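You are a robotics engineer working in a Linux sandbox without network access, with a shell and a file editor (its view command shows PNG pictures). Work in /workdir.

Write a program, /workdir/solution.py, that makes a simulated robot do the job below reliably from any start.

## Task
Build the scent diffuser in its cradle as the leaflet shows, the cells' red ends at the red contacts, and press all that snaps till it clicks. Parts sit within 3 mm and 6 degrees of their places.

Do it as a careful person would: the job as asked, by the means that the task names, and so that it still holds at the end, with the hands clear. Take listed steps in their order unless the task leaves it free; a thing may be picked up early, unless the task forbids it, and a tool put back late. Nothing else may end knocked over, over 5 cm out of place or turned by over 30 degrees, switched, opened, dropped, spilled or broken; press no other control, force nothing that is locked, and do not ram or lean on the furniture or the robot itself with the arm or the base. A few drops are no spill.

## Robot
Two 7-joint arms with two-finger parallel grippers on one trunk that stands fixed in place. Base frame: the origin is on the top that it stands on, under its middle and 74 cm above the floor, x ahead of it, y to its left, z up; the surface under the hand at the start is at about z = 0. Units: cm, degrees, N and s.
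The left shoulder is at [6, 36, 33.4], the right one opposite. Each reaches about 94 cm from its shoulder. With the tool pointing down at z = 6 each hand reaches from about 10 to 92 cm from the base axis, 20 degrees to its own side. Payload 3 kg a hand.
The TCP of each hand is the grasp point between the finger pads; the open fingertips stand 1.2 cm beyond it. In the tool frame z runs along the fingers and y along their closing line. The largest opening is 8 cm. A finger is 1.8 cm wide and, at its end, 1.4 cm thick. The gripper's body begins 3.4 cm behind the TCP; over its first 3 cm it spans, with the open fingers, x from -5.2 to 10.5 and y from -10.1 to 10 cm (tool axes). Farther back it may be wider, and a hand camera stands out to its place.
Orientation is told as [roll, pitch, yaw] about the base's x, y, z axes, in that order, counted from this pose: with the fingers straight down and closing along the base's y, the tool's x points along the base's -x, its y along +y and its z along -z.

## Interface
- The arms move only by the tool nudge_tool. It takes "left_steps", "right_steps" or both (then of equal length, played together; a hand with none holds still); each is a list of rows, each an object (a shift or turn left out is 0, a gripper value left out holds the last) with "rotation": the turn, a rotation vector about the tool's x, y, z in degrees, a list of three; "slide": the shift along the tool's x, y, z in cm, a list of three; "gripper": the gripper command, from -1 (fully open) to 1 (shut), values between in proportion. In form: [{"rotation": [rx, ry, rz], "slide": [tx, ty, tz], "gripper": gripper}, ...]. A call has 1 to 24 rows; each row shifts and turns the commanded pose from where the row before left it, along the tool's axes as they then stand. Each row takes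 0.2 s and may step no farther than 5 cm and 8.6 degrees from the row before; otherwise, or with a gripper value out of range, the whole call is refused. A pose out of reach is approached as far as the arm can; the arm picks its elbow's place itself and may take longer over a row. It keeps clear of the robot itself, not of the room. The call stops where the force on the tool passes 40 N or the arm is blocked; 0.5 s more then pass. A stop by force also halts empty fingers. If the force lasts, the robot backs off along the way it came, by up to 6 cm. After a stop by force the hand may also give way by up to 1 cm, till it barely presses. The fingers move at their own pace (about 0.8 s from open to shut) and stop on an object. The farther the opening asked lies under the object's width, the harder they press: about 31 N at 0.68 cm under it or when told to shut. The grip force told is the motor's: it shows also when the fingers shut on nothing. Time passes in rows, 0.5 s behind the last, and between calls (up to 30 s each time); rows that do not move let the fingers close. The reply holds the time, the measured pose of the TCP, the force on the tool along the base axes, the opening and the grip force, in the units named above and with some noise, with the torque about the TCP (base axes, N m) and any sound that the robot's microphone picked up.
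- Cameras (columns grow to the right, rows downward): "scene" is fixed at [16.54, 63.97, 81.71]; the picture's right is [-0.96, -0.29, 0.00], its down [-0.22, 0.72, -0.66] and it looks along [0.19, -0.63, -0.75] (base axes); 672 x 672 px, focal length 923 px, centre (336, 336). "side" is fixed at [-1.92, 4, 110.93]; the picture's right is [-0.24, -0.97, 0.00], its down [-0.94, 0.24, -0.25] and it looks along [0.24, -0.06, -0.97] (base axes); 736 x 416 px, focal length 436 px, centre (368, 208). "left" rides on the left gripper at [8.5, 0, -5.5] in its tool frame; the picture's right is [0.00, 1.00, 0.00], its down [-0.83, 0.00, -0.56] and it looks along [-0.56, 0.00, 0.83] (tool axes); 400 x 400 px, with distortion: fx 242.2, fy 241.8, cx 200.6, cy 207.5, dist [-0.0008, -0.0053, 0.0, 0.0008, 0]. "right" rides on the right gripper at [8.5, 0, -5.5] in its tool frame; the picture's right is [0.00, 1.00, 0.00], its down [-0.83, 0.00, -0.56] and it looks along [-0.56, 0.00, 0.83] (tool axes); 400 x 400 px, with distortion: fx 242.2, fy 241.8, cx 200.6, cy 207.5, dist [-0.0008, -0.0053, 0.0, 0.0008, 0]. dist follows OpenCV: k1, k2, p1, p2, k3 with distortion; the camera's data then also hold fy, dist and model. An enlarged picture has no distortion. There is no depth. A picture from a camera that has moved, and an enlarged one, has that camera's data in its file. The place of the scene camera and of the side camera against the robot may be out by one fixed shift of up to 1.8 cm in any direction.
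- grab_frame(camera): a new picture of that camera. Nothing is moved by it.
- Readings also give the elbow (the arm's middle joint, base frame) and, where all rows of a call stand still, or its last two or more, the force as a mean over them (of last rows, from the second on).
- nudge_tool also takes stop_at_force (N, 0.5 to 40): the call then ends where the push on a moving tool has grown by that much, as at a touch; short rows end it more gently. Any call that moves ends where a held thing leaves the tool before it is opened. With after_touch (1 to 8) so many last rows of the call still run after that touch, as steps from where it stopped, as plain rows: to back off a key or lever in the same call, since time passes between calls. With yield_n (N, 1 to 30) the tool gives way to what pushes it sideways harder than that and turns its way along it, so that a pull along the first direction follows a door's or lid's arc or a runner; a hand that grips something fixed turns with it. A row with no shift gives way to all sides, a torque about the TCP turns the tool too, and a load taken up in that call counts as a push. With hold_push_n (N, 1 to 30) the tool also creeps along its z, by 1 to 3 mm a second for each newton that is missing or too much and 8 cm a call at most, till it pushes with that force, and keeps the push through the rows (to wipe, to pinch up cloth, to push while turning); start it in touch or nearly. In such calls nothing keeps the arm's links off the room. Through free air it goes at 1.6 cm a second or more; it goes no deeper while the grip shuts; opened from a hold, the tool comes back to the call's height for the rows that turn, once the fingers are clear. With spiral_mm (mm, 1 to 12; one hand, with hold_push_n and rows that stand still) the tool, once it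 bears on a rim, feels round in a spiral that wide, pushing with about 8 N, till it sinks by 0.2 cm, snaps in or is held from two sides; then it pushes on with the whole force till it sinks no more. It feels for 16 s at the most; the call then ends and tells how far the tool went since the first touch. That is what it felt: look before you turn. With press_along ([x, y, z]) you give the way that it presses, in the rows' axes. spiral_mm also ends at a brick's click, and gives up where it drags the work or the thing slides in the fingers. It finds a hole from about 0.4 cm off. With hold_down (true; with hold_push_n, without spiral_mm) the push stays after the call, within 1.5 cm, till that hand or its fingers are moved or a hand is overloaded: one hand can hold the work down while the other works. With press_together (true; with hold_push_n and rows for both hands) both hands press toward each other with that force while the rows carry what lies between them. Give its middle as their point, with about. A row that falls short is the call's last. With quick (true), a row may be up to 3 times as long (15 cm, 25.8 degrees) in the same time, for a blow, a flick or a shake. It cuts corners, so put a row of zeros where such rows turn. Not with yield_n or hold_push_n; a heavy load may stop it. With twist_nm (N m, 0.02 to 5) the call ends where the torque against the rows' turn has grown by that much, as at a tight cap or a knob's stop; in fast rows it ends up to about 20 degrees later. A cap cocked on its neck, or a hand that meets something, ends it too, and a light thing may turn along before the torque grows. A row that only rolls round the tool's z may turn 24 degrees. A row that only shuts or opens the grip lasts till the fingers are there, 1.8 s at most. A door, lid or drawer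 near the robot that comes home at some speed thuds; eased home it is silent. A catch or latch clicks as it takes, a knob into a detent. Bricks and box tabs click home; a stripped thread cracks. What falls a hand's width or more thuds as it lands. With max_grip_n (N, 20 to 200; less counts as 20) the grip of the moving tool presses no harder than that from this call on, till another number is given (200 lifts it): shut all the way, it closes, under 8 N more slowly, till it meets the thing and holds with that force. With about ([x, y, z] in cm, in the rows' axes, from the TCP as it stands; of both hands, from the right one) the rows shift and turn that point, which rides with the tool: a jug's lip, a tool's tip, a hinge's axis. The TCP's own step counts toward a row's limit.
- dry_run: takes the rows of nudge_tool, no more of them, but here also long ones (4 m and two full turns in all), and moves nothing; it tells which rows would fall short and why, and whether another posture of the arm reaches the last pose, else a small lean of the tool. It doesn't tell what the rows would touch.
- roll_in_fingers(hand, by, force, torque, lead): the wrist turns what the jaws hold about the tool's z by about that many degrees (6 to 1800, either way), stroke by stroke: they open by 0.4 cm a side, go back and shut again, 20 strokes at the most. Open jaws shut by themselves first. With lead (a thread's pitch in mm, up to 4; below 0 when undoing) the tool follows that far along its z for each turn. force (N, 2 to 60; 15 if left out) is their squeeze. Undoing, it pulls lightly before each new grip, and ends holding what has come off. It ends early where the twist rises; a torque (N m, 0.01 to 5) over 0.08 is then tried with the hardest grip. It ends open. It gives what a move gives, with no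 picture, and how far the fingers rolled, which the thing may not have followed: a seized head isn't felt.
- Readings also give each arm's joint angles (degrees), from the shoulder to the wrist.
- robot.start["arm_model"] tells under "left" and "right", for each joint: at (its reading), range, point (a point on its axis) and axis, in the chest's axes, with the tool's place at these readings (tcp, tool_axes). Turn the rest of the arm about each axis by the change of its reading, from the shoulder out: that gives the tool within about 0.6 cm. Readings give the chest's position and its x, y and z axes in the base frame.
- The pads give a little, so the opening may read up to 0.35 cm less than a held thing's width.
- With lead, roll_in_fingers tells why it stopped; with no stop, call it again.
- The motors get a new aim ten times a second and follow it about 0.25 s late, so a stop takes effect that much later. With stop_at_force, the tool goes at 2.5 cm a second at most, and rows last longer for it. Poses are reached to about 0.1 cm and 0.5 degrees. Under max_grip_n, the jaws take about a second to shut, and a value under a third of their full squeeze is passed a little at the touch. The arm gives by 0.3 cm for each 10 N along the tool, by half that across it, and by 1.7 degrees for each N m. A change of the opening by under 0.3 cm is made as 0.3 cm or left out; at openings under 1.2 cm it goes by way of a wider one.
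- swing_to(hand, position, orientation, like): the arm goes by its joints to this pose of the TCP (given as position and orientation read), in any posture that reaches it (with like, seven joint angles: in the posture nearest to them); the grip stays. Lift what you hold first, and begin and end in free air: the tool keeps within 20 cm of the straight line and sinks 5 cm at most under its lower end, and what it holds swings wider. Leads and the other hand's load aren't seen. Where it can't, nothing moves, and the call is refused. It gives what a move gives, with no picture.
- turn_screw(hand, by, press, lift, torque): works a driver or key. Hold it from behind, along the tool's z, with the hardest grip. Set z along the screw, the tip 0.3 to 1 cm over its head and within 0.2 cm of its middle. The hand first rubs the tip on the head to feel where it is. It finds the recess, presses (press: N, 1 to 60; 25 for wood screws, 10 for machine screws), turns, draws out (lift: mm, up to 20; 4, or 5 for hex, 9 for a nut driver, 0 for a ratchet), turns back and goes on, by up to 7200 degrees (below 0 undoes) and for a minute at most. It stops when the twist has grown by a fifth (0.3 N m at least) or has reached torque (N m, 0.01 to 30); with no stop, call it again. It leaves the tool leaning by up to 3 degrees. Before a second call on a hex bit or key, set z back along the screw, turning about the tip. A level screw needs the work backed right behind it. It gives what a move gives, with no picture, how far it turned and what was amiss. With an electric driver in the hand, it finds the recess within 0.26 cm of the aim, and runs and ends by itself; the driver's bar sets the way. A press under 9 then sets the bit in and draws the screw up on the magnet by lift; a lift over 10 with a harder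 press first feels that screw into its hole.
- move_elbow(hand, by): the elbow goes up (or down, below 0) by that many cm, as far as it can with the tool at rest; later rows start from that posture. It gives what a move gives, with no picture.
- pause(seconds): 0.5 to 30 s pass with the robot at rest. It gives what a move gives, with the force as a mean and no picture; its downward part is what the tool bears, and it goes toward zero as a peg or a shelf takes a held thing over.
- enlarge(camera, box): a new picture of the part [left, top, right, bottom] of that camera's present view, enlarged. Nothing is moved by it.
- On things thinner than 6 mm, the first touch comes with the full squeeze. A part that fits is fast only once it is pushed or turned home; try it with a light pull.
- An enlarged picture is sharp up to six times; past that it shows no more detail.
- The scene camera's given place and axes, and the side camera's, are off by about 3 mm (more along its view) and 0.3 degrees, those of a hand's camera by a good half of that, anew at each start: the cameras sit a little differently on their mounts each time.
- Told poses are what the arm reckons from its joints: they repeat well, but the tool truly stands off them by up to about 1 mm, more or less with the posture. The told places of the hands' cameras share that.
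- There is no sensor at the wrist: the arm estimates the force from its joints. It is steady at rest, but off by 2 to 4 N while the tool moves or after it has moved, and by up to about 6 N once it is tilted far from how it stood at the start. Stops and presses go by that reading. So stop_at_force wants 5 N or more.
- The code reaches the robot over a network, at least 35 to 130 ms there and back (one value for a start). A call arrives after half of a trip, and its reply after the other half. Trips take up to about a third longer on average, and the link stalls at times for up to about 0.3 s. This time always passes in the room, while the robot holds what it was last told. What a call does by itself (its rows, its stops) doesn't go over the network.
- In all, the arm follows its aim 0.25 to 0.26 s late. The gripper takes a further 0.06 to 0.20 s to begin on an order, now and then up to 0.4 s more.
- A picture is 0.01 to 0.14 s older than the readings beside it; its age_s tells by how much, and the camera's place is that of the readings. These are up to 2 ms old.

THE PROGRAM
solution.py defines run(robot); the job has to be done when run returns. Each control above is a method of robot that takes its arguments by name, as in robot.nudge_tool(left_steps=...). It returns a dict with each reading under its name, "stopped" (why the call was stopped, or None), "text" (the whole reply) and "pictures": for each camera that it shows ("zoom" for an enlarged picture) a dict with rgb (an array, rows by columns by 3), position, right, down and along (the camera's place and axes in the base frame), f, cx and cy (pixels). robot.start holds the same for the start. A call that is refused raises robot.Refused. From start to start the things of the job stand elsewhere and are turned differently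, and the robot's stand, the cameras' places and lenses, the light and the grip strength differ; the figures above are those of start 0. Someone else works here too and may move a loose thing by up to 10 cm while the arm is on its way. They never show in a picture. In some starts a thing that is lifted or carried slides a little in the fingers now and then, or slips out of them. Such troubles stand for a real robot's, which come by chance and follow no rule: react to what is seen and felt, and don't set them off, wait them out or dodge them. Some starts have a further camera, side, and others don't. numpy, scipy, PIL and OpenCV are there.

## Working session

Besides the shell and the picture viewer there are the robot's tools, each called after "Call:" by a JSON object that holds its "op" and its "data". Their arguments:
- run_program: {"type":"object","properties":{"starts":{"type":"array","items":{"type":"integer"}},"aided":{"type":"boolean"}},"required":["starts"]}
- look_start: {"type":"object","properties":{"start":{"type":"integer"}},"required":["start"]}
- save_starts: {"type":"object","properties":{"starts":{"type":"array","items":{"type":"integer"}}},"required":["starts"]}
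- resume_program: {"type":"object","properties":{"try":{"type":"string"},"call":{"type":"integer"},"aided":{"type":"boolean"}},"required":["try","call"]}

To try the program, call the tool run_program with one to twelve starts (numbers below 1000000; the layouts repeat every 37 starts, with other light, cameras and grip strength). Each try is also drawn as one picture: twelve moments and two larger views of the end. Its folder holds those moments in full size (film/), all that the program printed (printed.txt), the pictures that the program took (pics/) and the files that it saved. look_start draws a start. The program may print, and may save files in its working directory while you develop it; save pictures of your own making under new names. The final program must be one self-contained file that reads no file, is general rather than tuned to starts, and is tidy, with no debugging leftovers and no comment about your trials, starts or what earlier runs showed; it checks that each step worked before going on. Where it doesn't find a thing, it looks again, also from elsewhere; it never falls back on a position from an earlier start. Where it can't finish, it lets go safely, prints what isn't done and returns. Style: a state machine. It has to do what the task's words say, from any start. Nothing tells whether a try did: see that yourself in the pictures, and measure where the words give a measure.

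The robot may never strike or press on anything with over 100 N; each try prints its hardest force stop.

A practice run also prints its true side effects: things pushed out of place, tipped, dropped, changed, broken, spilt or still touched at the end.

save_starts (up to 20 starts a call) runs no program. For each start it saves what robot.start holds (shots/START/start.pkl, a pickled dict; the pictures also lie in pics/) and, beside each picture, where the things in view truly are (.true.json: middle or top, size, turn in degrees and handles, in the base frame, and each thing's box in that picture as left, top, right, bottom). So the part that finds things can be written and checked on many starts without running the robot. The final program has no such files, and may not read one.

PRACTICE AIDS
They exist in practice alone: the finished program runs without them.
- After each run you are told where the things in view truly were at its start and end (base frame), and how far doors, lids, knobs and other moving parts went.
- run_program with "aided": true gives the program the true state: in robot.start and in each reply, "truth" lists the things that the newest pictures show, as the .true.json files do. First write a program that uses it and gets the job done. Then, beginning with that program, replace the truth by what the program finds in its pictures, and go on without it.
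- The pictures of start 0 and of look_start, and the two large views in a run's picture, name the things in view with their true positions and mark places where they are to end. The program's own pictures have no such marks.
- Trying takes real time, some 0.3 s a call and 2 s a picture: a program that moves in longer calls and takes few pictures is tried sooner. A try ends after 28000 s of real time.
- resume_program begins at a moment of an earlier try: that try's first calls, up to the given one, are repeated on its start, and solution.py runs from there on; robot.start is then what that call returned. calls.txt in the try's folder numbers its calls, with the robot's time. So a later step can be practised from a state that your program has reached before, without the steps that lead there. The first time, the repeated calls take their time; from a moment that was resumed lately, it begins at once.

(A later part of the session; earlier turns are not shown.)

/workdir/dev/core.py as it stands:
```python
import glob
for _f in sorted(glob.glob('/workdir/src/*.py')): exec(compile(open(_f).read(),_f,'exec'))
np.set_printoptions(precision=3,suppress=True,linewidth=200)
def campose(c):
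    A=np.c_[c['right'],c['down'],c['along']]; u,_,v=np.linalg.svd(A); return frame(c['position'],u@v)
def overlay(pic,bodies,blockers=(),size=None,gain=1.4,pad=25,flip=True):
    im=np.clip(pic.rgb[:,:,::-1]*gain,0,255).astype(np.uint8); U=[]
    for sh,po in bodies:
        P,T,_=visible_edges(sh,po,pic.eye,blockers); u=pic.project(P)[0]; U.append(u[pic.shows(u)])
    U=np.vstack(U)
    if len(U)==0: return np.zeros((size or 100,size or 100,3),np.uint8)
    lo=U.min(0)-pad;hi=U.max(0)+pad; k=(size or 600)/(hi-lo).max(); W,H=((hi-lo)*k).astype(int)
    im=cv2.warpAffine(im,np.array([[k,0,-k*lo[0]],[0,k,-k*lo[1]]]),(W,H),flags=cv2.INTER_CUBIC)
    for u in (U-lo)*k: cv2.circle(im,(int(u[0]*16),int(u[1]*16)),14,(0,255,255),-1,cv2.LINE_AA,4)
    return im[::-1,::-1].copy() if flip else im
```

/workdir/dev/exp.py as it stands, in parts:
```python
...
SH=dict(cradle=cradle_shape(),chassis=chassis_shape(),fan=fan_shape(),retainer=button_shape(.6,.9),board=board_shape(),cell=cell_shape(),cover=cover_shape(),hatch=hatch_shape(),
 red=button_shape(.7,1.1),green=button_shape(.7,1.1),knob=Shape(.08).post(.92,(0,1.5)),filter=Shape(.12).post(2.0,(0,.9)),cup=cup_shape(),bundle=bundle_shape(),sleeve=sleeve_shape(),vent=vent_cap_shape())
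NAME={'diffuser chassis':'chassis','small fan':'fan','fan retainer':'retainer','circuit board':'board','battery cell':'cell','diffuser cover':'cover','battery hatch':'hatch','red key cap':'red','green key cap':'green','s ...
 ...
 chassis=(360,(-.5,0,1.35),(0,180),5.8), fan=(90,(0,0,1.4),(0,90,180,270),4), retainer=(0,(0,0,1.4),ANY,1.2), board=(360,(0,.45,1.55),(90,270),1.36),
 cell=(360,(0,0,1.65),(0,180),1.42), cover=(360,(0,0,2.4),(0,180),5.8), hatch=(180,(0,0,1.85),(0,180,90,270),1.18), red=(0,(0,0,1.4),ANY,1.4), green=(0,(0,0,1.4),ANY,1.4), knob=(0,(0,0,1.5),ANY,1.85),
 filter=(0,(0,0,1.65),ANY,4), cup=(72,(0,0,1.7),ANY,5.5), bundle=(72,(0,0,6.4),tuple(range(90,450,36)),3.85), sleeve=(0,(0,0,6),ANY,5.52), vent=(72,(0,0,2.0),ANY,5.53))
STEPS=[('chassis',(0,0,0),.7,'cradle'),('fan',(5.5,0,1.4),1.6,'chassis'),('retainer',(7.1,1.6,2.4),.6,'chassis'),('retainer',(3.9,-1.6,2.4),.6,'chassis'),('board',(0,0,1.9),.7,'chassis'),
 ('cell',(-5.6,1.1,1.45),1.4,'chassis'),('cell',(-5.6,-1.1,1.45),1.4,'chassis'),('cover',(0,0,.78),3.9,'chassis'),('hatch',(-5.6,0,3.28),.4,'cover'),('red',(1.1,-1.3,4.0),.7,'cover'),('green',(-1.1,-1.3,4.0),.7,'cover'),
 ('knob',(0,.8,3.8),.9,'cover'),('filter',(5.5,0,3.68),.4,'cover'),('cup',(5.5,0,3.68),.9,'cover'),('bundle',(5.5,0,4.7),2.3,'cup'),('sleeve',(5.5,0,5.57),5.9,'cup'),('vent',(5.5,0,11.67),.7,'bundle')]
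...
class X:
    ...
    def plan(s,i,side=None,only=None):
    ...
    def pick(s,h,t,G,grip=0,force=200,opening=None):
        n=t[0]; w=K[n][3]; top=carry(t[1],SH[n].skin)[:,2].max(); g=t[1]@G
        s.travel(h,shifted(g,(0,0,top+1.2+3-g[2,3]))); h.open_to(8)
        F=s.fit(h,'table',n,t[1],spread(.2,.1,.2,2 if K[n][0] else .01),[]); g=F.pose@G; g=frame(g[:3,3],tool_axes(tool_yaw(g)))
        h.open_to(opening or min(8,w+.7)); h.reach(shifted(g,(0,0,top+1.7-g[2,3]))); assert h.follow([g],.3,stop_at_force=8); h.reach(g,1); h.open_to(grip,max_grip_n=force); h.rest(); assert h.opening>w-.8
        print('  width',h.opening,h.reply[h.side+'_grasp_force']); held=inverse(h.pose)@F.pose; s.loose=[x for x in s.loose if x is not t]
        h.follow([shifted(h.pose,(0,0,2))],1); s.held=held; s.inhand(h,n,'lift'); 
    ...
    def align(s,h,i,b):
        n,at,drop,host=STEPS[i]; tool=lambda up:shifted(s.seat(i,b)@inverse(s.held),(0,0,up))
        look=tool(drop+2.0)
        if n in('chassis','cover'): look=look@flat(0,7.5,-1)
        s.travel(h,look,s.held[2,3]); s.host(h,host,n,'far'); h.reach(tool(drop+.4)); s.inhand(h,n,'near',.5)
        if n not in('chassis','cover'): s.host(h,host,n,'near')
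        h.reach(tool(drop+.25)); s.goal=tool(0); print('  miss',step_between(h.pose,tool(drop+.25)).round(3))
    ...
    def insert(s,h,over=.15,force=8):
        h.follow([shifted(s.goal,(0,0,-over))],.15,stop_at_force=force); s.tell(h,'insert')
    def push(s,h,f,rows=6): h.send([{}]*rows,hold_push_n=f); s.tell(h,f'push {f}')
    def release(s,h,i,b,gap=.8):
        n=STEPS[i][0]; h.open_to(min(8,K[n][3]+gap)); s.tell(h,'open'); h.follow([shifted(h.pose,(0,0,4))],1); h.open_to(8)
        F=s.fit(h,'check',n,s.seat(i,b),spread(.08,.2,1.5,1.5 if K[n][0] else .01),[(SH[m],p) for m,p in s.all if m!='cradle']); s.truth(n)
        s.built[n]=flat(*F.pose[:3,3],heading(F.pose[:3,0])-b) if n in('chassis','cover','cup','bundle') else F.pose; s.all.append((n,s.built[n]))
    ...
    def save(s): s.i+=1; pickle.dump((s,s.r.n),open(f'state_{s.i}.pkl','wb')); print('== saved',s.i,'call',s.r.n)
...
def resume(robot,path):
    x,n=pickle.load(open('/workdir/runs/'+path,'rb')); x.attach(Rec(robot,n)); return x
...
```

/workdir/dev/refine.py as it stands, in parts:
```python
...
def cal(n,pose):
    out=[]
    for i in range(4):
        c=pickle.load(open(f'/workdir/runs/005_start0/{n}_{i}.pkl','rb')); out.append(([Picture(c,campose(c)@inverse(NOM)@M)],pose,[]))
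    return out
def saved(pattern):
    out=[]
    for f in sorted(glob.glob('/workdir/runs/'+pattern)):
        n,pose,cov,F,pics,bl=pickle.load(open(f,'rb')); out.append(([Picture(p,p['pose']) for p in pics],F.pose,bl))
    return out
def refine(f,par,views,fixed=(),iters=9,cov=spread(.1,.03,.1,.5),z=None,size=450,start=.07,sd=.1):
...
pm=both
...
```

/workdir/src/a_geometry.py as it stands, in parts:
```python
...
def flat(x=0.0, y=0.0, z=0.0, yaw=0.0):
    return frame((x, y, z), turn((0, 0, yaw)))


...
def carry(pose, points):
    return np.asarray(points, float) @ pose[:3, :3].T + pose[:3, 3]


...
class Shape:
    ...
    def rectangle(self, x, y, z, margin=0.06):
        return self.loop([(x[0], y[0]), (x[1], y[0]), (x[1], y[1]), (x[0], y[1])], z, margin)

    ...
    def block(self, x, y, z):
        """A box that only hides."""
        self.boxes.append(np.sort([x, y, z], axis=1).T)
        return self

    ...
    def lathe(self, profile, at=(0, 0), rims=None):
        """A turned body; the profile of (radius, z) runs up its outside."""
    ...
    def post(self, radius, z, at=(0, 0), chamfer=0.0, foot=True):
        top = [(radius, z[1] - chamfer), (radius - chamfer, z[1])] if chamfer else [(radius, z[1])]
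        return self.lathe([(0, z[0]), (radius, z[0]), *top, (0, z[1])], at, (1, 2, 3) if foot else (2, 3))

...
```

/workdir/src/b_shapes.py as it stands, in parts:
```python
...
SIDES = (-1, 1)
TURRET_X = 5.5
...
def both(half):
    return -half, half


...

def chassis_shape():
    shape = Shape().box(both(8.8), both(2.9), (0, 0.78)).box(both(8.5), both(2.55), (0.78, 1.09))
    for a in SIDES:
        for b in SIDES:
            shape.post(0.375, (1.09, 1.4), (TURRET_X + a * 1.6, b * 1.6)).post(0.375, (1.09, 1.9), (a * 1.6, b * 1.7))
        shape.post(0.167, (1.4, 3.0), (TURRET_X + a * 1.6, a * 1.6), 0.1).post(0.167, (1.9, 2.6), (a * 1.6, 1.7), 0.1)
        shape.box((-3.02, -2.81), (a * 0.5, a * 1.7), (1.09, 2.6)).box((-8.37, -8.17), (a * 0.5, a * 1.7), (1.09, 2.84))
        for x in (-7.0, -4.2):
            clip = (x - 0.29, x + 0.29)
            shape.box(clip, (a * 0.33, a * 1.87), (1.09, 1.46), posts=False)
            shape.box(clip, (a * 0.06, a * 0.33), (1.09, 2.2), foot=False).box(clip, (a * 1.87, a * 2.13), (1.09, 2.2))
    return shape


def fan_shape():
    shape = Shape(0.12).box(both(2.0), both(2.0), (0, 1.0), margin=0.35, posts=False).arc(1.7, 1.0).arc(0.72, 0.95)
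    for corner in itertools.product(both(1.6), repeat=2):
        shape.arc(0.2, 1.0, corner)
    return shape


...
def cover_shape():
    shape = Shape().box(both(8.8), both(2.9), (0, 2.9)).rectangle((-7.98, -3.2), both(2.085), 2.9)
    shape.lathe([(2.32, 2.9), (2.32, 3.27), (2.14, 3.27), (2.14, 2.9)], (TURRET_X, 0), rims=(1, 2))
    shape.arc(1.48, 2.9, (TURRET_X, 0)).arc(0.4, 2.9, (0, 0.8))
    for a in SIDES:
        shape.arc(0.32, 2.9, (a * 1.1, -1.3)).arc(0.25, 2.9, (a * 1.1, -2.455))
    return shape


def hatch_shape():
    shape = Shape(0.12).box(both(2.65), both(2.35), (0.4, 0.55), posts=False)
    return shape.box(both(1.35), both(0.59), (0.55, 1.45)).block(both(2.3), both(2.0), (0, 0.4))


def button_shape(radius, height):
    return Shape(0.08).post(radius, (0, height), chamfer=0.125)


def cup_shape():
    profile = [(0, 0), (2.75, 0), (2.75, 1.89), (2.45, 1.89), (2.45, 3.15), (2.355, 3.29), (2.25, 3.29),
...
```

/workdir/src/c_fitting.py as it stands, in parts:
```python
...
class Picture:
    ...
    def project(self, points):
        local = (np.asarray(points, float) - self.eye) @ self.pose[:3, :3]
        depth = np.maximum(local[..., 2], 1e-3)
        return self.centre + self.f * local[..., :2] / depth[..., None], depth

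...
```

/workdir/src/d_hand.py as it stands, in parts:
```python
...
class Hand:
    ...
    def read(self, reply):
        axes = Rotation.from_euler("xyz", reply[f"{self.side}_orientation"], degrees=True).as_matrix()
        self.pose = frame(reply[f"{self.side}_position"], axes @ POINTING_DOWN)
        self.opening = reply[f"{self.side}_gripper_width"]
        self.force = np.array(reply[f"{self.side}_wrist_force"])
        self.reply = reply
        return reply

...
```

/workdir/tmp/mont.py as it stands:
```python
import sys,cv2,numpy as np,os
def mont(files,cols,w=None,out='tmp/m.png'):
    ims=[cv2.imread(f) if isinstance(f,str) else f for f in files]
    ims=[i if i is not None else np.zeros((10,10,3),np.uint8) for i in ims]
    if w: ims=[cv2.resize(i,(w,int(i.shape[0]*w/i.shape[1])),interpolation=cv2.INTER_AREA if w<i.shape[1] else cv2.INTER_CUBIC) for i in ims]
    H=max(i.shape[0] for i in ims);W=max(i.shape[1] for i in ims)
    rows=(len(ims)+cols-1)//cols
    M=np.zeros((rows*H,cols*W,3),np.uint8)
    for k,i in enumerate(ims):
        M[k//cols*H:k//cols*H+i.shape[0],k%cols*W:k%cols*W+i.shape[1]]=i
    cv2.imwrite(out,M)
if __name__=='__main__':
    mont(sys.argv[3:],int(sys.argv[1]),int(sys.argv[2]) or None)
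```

View /workdir/tmp/m.png

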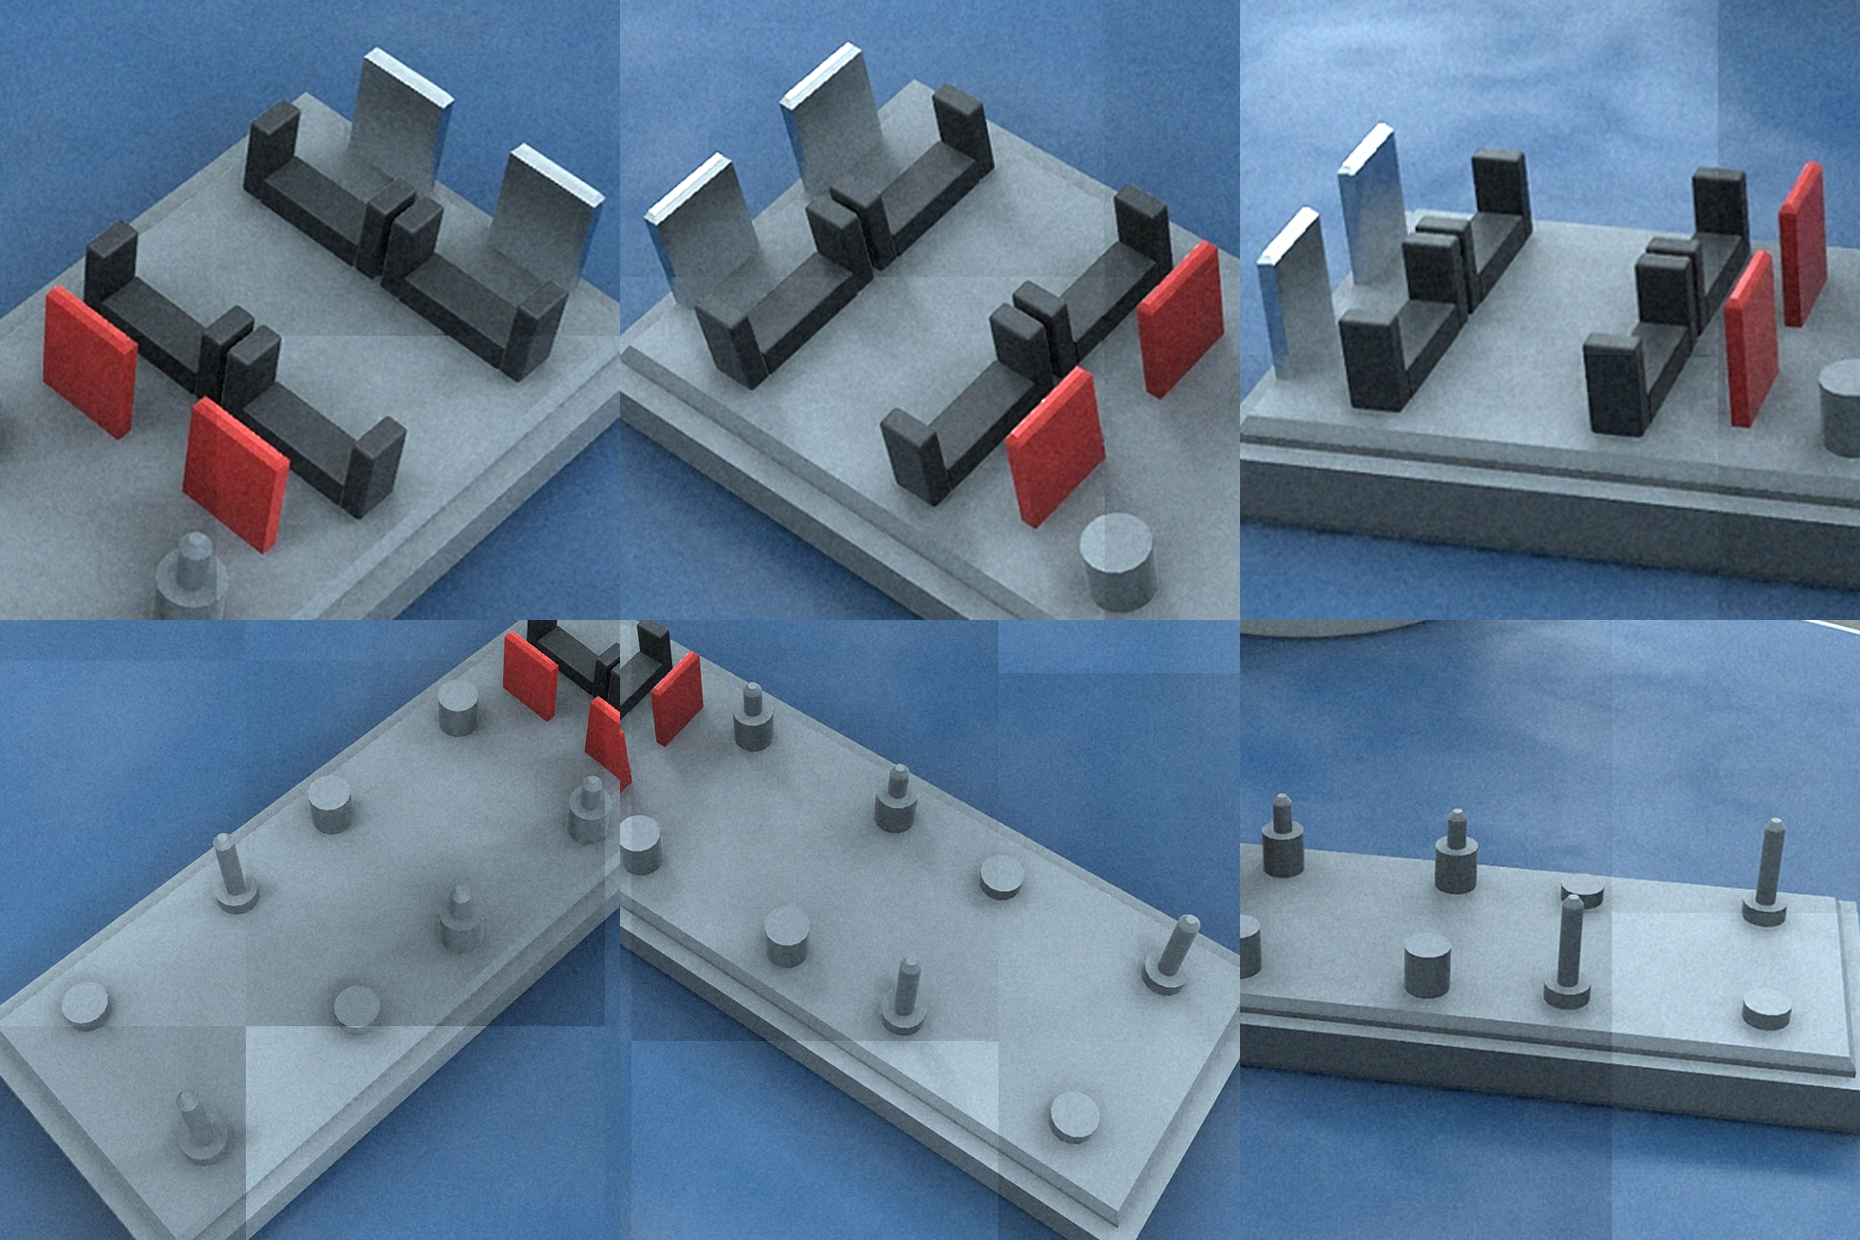

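```bash
cd /workdir; cat > tmp/t.py <<'E'
import sys; sys.path[:0]=['/workdir/dev']
from refine import *
S=SIDES
def chassis(p):
    s=Shape().box(pm(p.L),pm(p.W),(0,p.h)); s.box(pm(p.l),pm(p.w),(p.h,p.hc),posts=False).rectangle(pm(p.l2),pm(p.w2),p.h2).block(pm(p.l2),pm(p.w2),(p.h,p.h2))
    for a in S:
        s.post(p.br,(p.h2,p.bz),(p.fx+a*p.fp,-a*p.fp)).post(p.br,(p.h2,p.bz),(p.fx+a*p.fp,a*p.fp)).post(p.pr,(p.bz,p.pz),(p.fx+a*p.fp,a*p.fp),0.1)
        s.post(p.br,(p.h2,p.sz),(a*p.sx,-p.sy)).post(p.br,(p.h2,p.sz),(a*p.sx,p.sy)).post(p.pr,(p.sz,p.qz),(a*p.sx,p.sy),0.1)
        s.box((p.r0,p.r1),(a*p.c0,a*p.c1),(p.h2,p.rz)).box((p.s0,p.s1),(a*p.c0,a*p.c1),(p.h2,p.rz2))
        for x in (p.k0,p.k1):
            xs=(x-p.kw,x+p.kw)
            s.box(xs,(a*p.y1,a*p.y2),(p.h2,p.kz0),posts=False).box(xs,(a*p.y0,a*p.y1),(p.h2,p.kz),foot=False).box(xs,(a*p.y2,a*p.y3),(p.h2,p.kz))
    return s
V=cal('chassis',flat(15.5,13.9,0,118))+saved('011*/*table_chassis.pkl')
par=dict(L=8.8,W=2.9,h=.8,l=8.55,w=2.65,hc=.98,l2=8.43,w2=2.53,h2=1.1,br=.375,bz=1.4,fx=5.5,fp=1.6,pr=.167,pz=3.1,sz=1.9,sx=1.6,sy=1.7,qz=2.6,r0=-3.02,r1=-2.81,c0=.5,c1=1.7,rz=2.6,s0=-8.37,s1=-8.17,rz2=2.6,k0=-7,k1=-4.2,kw=.29,y0=.06,y1=.33,y2=1.87,y3=2.13,kz0=1.47,kz=2.2)
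a=refine(chassis,par,V,fixed=('L',),z=0,size=900,start=.1,iters=11,sd=.15)
mont([a[2][i] for i in (1,3)],2)
E
python3 tmp/t.py
```

```text
[0.64, 0.61, 0.68, 0.73, 0.67] 
 W=2.904,h=0.811,l=8.493,w=2.597,hc=0.928,l2=8.369,w2=2.475,h2=1.116,br=0.373,bz=1.416,fx=5.497,fp=1.600,pr=0.167,pz=3.003,sz=1.914,sx=1.599,sy=1.702,qz=2.604,r0=-3.021,r1=-2.814,c0=0.501,c1=1.702,rz=2.627,s0=-8.388,s1=-8.171,rz2=2.629,k0=-7.000,k1=-4.199,kw=0.291,y0=0.059,y1=0.336,y2=1.866,y3=2.135,kz0=1.498,kz=2.244
    [[15.45, 13.77, -0.01, 117.48], [15.48, 13.83, -0.02, 117.44], [15.33, 13.85, 0.02, 117.45], [15.37, 13.89, 0.06, 117.46], [15.5, 14.0, 0.06, 117.47]]
```

View /workdir/tmp/m.png

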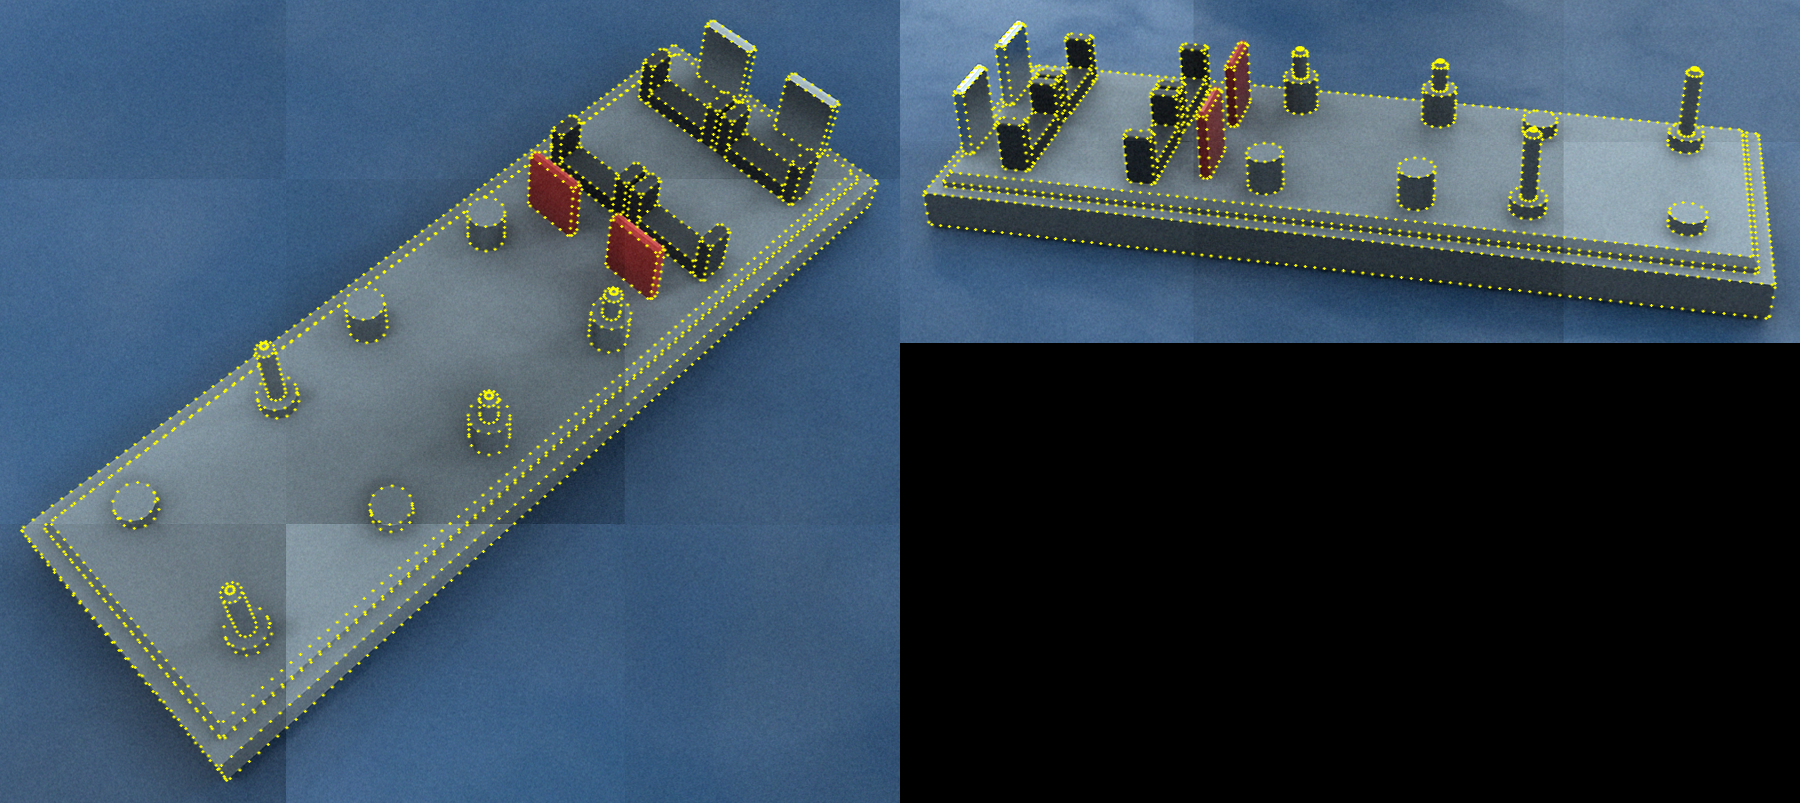

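```bash
cd /workdir; python3 - <<'E'
s=open('src/b_shapes.py').read()
a=s.index('def chassis_shape'); b=s.index('def fan_shape')
s=s[:a]+'''def chassis_shape():
    shape = Shape().box(both(8.8), both(2.9), (0, 0.8)).box(both(8.493), both(2.597), (0.8, 0.92), posts=False)
    shape.box(both(8.37), both(2.475), (0.92, 1.1), foot=False, posts=False)
    for a in SIDES:
        for b in SIDES:
            shape.post(0.373, (1.1, 1.4), (TURRET_X + a * 1.6, b * 1.6)).post(0.373, (1.1, 1.9), (a * 1.6, b * 1.7))
        shape.post(0.167, (1.4, 3.0), (TURRET_X + a * 1.6, a * 1.6), 0.1).post(0.167, (1.9, 2.6), (a * 1.6, 1.7), 0.1)
        for x in (-8.283, -2.917):
            shape.box((x - 0.105, x + 0.105), (a * 0.5, a * 1.7), (1.1, 2.615))
        for x in (-7.0, -4.2):
            clip = (x - 0.29, x + 0.29)
            shape.box(clip, (a * 0.335, a * 1.865), (1.1, 1.49), posts=False)
            shape.box(clip, (a * 0.06, a * 0.335), (1.1, 2.23), foot=False).box(clip, (a * 1.865, a * 2.135), (1.1, 2.23))
    return shape


'''+s[b:]
s=s.replace("shape.lathe([(2.32, 2.9), (2.32, 3.27), (2.14, 3.27), (2.14, 2.9)], (TURRET_X, 0), rims=(1, 2))","shape.lathe([(2.317, 2.9), (2.317, 3.25), (2.2, 3.39), (2.037, 3.29), (2.037, 2.9)], (TURRET_X, 0))")
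a=s.index('def hatch_shape'); b=s.index('def button_shape')
s=s[:a]+'''def hatch_shape():
    shape = Shape(0.12).box(both(2.632), both(2.334), (0.5, 0.65), posts=False).box(both(1.35), both(0.596), (0.65, 1.515))
    return shape.rectangle(both(1.265), both(0.51), 1.6).block(both(2.35), both(2.05), (0, 0.5))


def knob_shape():
    return Shape(0.08).lathe([(0, 0), (0.922, 0), (0.922, 0.92), (0.91, 1.5), (0, 1.5)])


'''+s[b:]
open('src/b_shapes.py','w').write(s)
s=open('dev/exp.py').read()
s=s.replace("knob=Shape(.08).post(.92,(0,1.5))","knob=knob_shape()").replace("hatch=(180,(0,0,1.85),(0,180,90,270),1.18)","hatch=(180,(0,0,2.03),(0,180),1.19)").replace("('cover',(0,0,.78),3.9","('cover',(0,0,.8),3.9").replace("(-5.6,0,3.28),.4","(-5.6,0,3.2),.5").replace("3.68)","3.7)")
open('dev/exp.py','w').write(s)
E
cat > tmp/t.py <<'E'
import sys; sys.path[:0]=['/workdir/dev']
from refine import *
v=cal('cradle',flat(29.4,-6.05,0,-90))
ims=[]
for k in range(4):
    p=v[k][0][0]; po=v[k][1]
    for at in ([-8,0,.5],[8,0,.5]):
        u=p.project(carry(po,at))[0].astype(int); r=int(4.5*p.f/p.project(carry(po,at))[1])
        ims.append(cv2.resize(np.clip((p.rgb[max(0,u[1]-r):u[1]+r,max(0,u[0]-r):u[0]+r,::-1][::-1,::-1]/255)**.6*255,0,255).astype(np.uint8),(620,620),interpolation=cv2.INTER_CUBIC))
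mont([ims[i] for i in (2,4,6,3,5,7)],3)
E
python3 tmp/t.py
```

```text
(no output)
```

View /workdir/tmp/m.png

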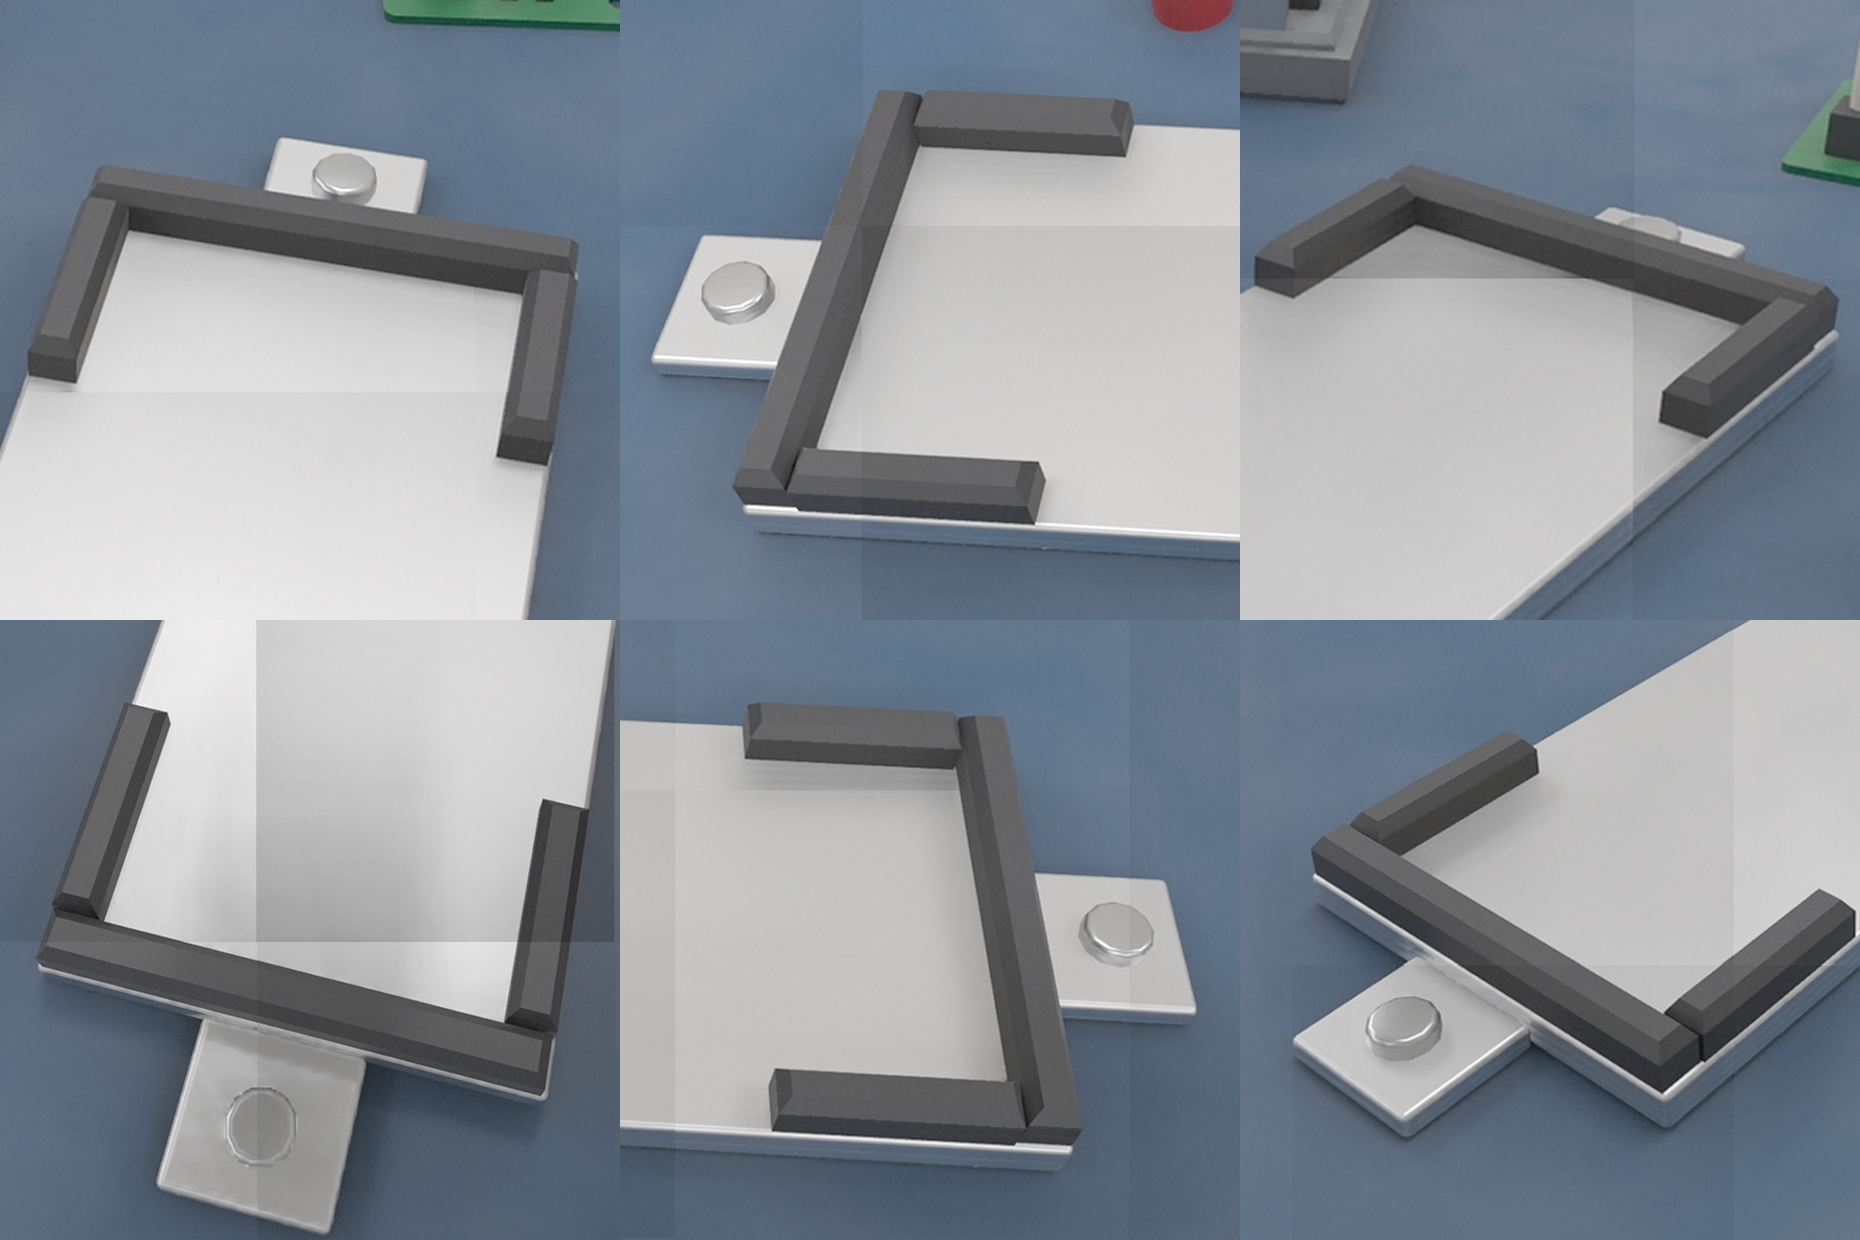

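```bash
cd /workdir; cat > tmp/t.py <<'E'
import sys; sys.path[:0]=['/workdir/dev']
from refine import *
S=SIDES
def wall(s,x,y,p):
    x=sorted(x); y=sorted(y); s.box(x,y,(p.h,p.zm)); X=(x[0]+p.c,x[1]-p.c); Y=(y[0]+p.c,y[1]-p.c); s.rectangle(X,Y,p.z).block(X,Y,(p.h,p.z))
def cradle(p):
    s=Shape().box(pm(p.L),pm(p.W),(0,p.hp),posts=False)
    for a in S:
        wall(s,(a*p.l,a*p.l2),pm(p.we),p)
        s.box((a*p.L,a*p.T),pm(p.tw),(0,p.th),posts=False).post(p.br,(p.th,p.bz),(a*p.bx,0))
        for b in S: wall(s,(a*p.x0,a*p.x1),(b*p.w,b*p.w2),p)
    return s
par=dict(L=9.5,W=3.6,hp=.56,h=.6,l=8.87,l2=9.5,we=3.55,w=2.96,w2=3.6,x0=5.62,x1=8.8,zm=1.1,z=1.3,tw=1.15,T=11.5,th=.37,br=.45,bz=.65,bx=10.5,c=.18)
a=refine(cradle,par,cal('cradle',flat(29.4,-6.05,0,-90))+saved('011*/*far_cradle.pkl'),fixed=('h',),z=0,size=900,start=.1,iters=11,sd=.15)
mont([a[2][i] for i in (1,3)],2)
E
python3 tmp/t.py
cat > solution.py <<'E'
import sys; sys.path.insert(0,'/workdir/dev')
from exp import *
def run(robot):
    x=resume(robot,'017_start0/state_9.pkl')
    for i in (8,9,10,11):
        h,t,G,b=x.plan(i); x.pick(h,t,G); x.align(h,i,b); x.insert(h)
        for f in (8,15,22,30): x.push(h,f)
        x.release(h,i,b); x.save()
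E
```

```text
[0.74, 0.78, 0.69, 0.71, 0.69] 
 L=9.546,W=3.651,hp=0.576,l=8.809,l2=9.508,we=3.584,w=2.936,w2=3.636,x0=5.576,x1=8.761,zm=1.058,z=1.286,tw=1.183,T=11.645,th=0.336,br=0.431,bz=0.536,bx=10.697,c=0.147
    [[29.42, -5.94, -0.02, -90.07], [29.44, -5.96, -0.01, -90.09], [29.47, -5.97, 0.01, -90.09], [29.44, -5.95, 0.05, -90.07], [29.53, -6.02, -0.0, -89.78]]
```

View /workdir/tmp/m.png

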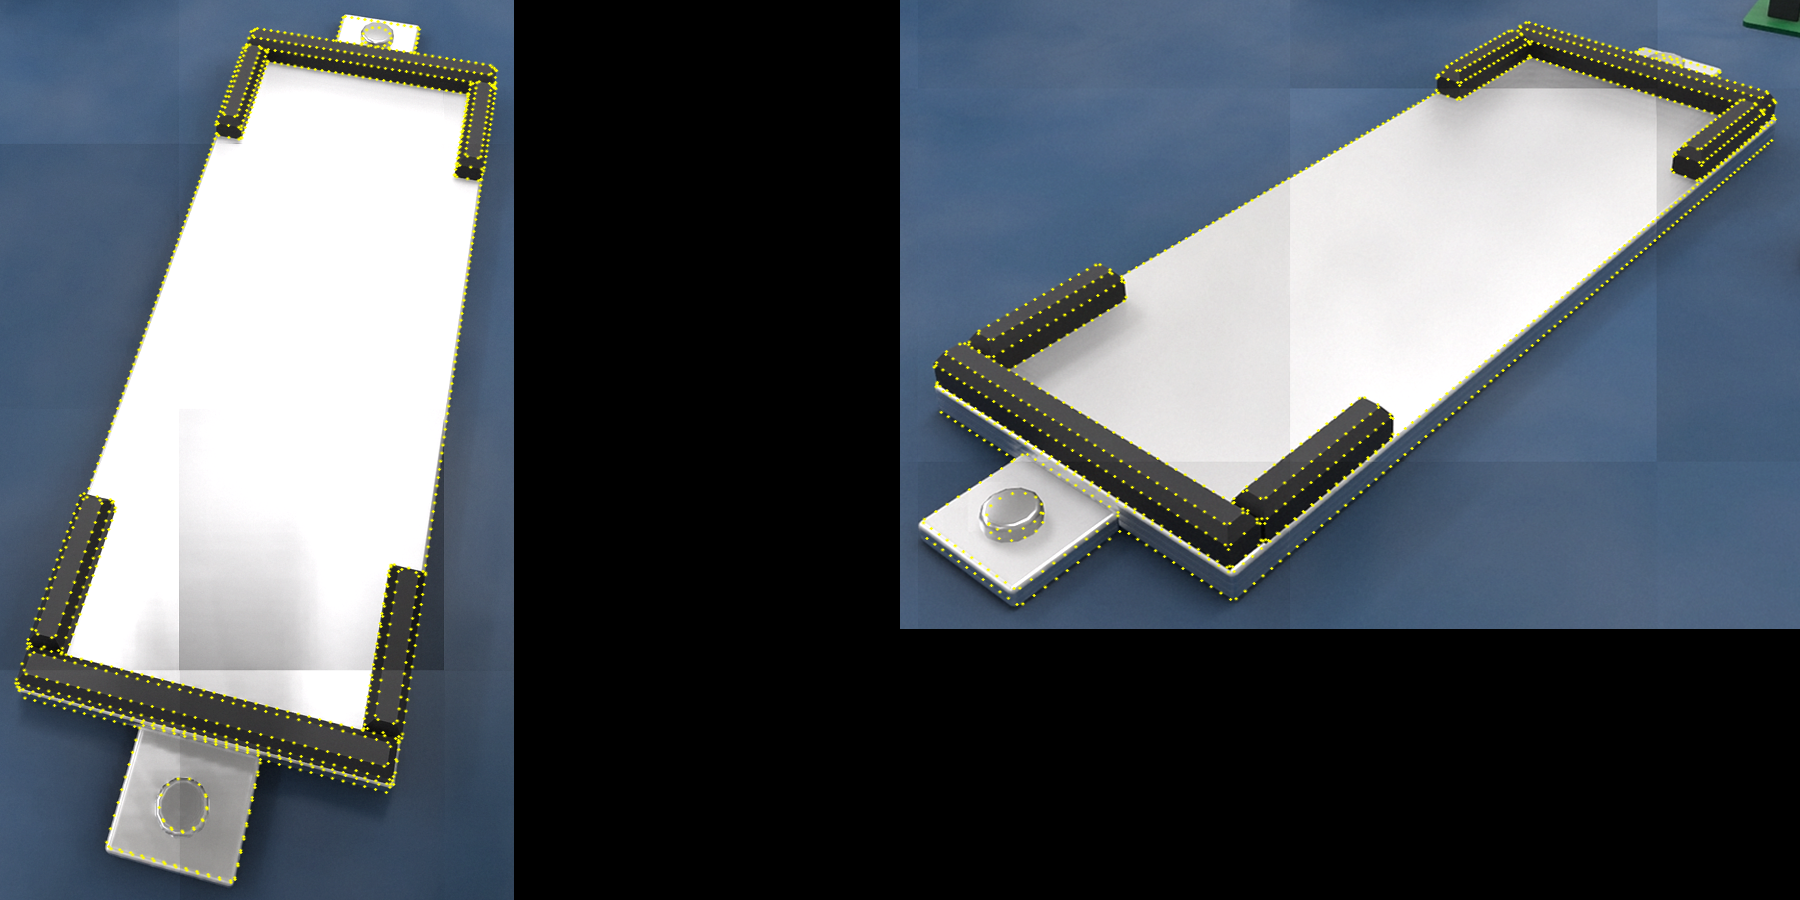

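Call:
{"op": "resume_program", "data": {"try": "runs/017_start0", "call": 496, "aided": true}}

```text
start 0: the program ran to its end; ended at 671 s after 237 calls; force stops 0; side effects: none; picture: runs/018_start0/film.png
truly, at the start (base frame, cm): diffuser chassis middle [15.5, 13.9, 1.6], turned 118.0 degrees; small fan middle [48.7, 0.5, 0.5], turned 138.0 degrees; circuit board middle [31.3, 12.1, 1.4], turned -80.0 degrees; filter pad middle [10.3, -16.5, 0.5], turned -90.0 degrees; scented tube bundle middle [47.0, -35.9, 3.4], turned 119.0 degrees; fan retainer middle [42.5, -5.5, 0.5], turned -101.0 degrees; fan retainer middle [53.1, 12.9, 0.5], turned -128.0 degrees; battery cell middle [43.0, 8.9, 0.7], turned 102.0 degrees; battery cell middle [42.7, 16.8, 0.7], turned 81.0 degrees; diffuser cover middle [30.3, -39.5, 1.7], turned 75.0 degrees; battery hatch middle [53.3, 27.6, 0.8], turned -177.0 degrees; speed knob middle [47.1, -11.5, 0.8], turned -176.0 degrees; green key cap middle [51.7, 18.9, 0.6], turned -67.0 degrees; red key cap middle [36.6, -0.7, 0.6], turned 150.0 degrees; turret cup middle [59.2, -31.3, 1.7], turned 145.0 degrees; clear sleeve middle [43.7, -20.0, 2.8], turned -44.0 degrees
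truly, at the end (base frame, cm): diffuser chassis middle [29.5, -6.0, 2.2], turned -90.0 degrees; small fan middle [29.5, -11.4, 2.6], turned -180.0 degrees; circuit board middle [29.5, -6.0, 4.0], turned -90.0 degrees; filter pad middle [10.3, -16.5, 0.5], turned -90.0 degrees; scented tube bundle middle [47.0, -35.9, 3.4], turned 119.0 degrees; fan retainer middle [27.9, -9.9, 3.6], turned -122.0 degrees; battery cell middle [28.4, -0.4, 2.9], turned -91.0 degrees; battery cell middle [30.6, -0.4, 2.9], turned -90.0 degrees; diffuser cover middle [29.5, -6.0, 3.2], turned -90.0 degrees; battery hatch middle [29.5, -0.4, 4.8], turned 90.0 degrees; speed knob middle [30.3, -6.0, 5.3], turned -90.0 degrees; green key cap middle [28.2, -4.9, 5.1], turned -120.0 degrees; red key cap middle [28.3, -7.1, 5.1], turned -120.0 degrees; turret cup middle [59.2, -31.3, 1.7], turned 145.0 degrees; clear sleeve middle [43.7, -20.0, 2.8], turned -44.0 degrees; vent cap middle [54.6, -45.1, 1.0], turned -104.0 degrees
2 -0.15 -0.29] F [-0.3  0.7  0.2] w 2.19
  check red sup 0.77 n154 d [ 0.01 -0.13 -0.19  0.11  0.19 -0.  ]
   TRUE red [ 1.07 -1.22  4.41] yaw -29.2 tilt 0 z [3.91 5.01]
== saved 11 call 620
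STEP 10 green left cost 0.91 clear [3.4  0.34] grip yaw 60 seat 330
  table green sup 0.76 n153 d [ 0.   -0.01 -0.05 -0.03  0.06 -0.  ]
  width 1.29 30.9
  lift green sup 0.74 n84 d [-0.    0.01  0.02 -0.03  0.46 -0.  ]
  far cover sup 0.69 n322 d [ 0.    0.05  0.02 -0.05  0.11  0.06]
  near green sup 0.81 n90 d [-0.03 -0.07 -0.03 -0.24 -0.21 -0.  ]
  near cover sup 0.74 n324 d [ 0.04 -0.05 -0.02 -0.01 -0.12 -0.02]
  miss [ 0.028 -0.01   0.014  0.174 -0.09  -0.275]
   # 668 nudge_tool stopped in row 8 (left hand): the force on the tool changed by as much as was asked; the commanded pose now li {}
   insert off [-0.03 -0.09 -0.06] F [-0.6  0.6  0.2] w 1.29
   # 669 nudge_tool  {'heard': 'snap'}
   push 8 off [-0.04 -0.08 -0.18] F [-1.4  2.   8. ] w 1.29
   push 15 off [-0.04 -0.09 -0.2 ] F [-2.3  3.8 15.7] w 1.29
   push 22 off [-0.04 -0.11 -0.23] F [-3.9  6.5 23.5] w 1.29
   push 30 off [-0.03 -0.11 -0.24] F [-5.2  9.5 31.6] w 1.29
   open off [-0.04 -0.09 -0.22] F [-1.1 -0.7  0.4] w 2.19
  check green sup 0.74 n154 d [ 0.01  0.18 -0.17 -0.25  0.57 -0.  ]
   TRUE green [-1.43 -1.21  4.41] yaw -32.2 tilt 0 z [3.91 5.01]
== saved 12 call 676
STEP 11 knob left cost 1.01 clear [1.48 0.43] grip yaw 90 seat 0
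  table knob sup 0.56 n176 d [-0.02 -0.08 -0.05  0.06 -0.11 -0.  ]
  width 1.83 30.7
  lift knob sup 0.55 n147 d [ 0.01  0.01 -0.04  0.09 -0.58  0.  ]
  far cover sup 0.71 n572 d [ 0.03  0.16 -0.01 -0.14 -0.19 -0.04]
  near knob sup 0.60 n136 d [-0.07  0.02  0.01 -0.14  0.08 -0.  ]
  near cover sup 0.67 n495 d [-0.01 -0.01  0.02 -0.01 -0.04 -0.02]
  miss [-0.012  0.011 -0.001 -0.056  0.218 -0.038]
   # 724 nudge_tool stopped in row 9 (left hand): the force on the tool changed by as much as was asked; the commanded pose now li {}
   insert off [-0.04 -0.08  0.16] F [-0.8  0.7  3. ] w 1.83
   push 8 off [-0.03 -0.09  0.14] F [-1.1  2.2  8.2] w 1.83
   # 726 nudge_tool  {'heard': 'snap'}
   push 15 off [-0.04 -0.09  0.05] F [-2.1  3.1 14.2] w 1.83
   push 22 off [-0.03 -0.13  0.04] F [-3.3  4.9 21.5] w 1.83
   push 30 off [ 0.03 -0.18 -0.28] F [-3.3  6.7 29.2] w 1.83
   open off [ 0.01 -0.17 -0.27] F [-0.4  0.3  0.1] w 2.64
  check knob sup 0.55 n172 d [-0.03 -0.04  0.   -0.63 -0.94 -0.  ]
   TRUE knob [-0.13  0.78  4.61] yaw -0.2 tilt 0 z [3.91 5.41]
== saved 13 call 733
```

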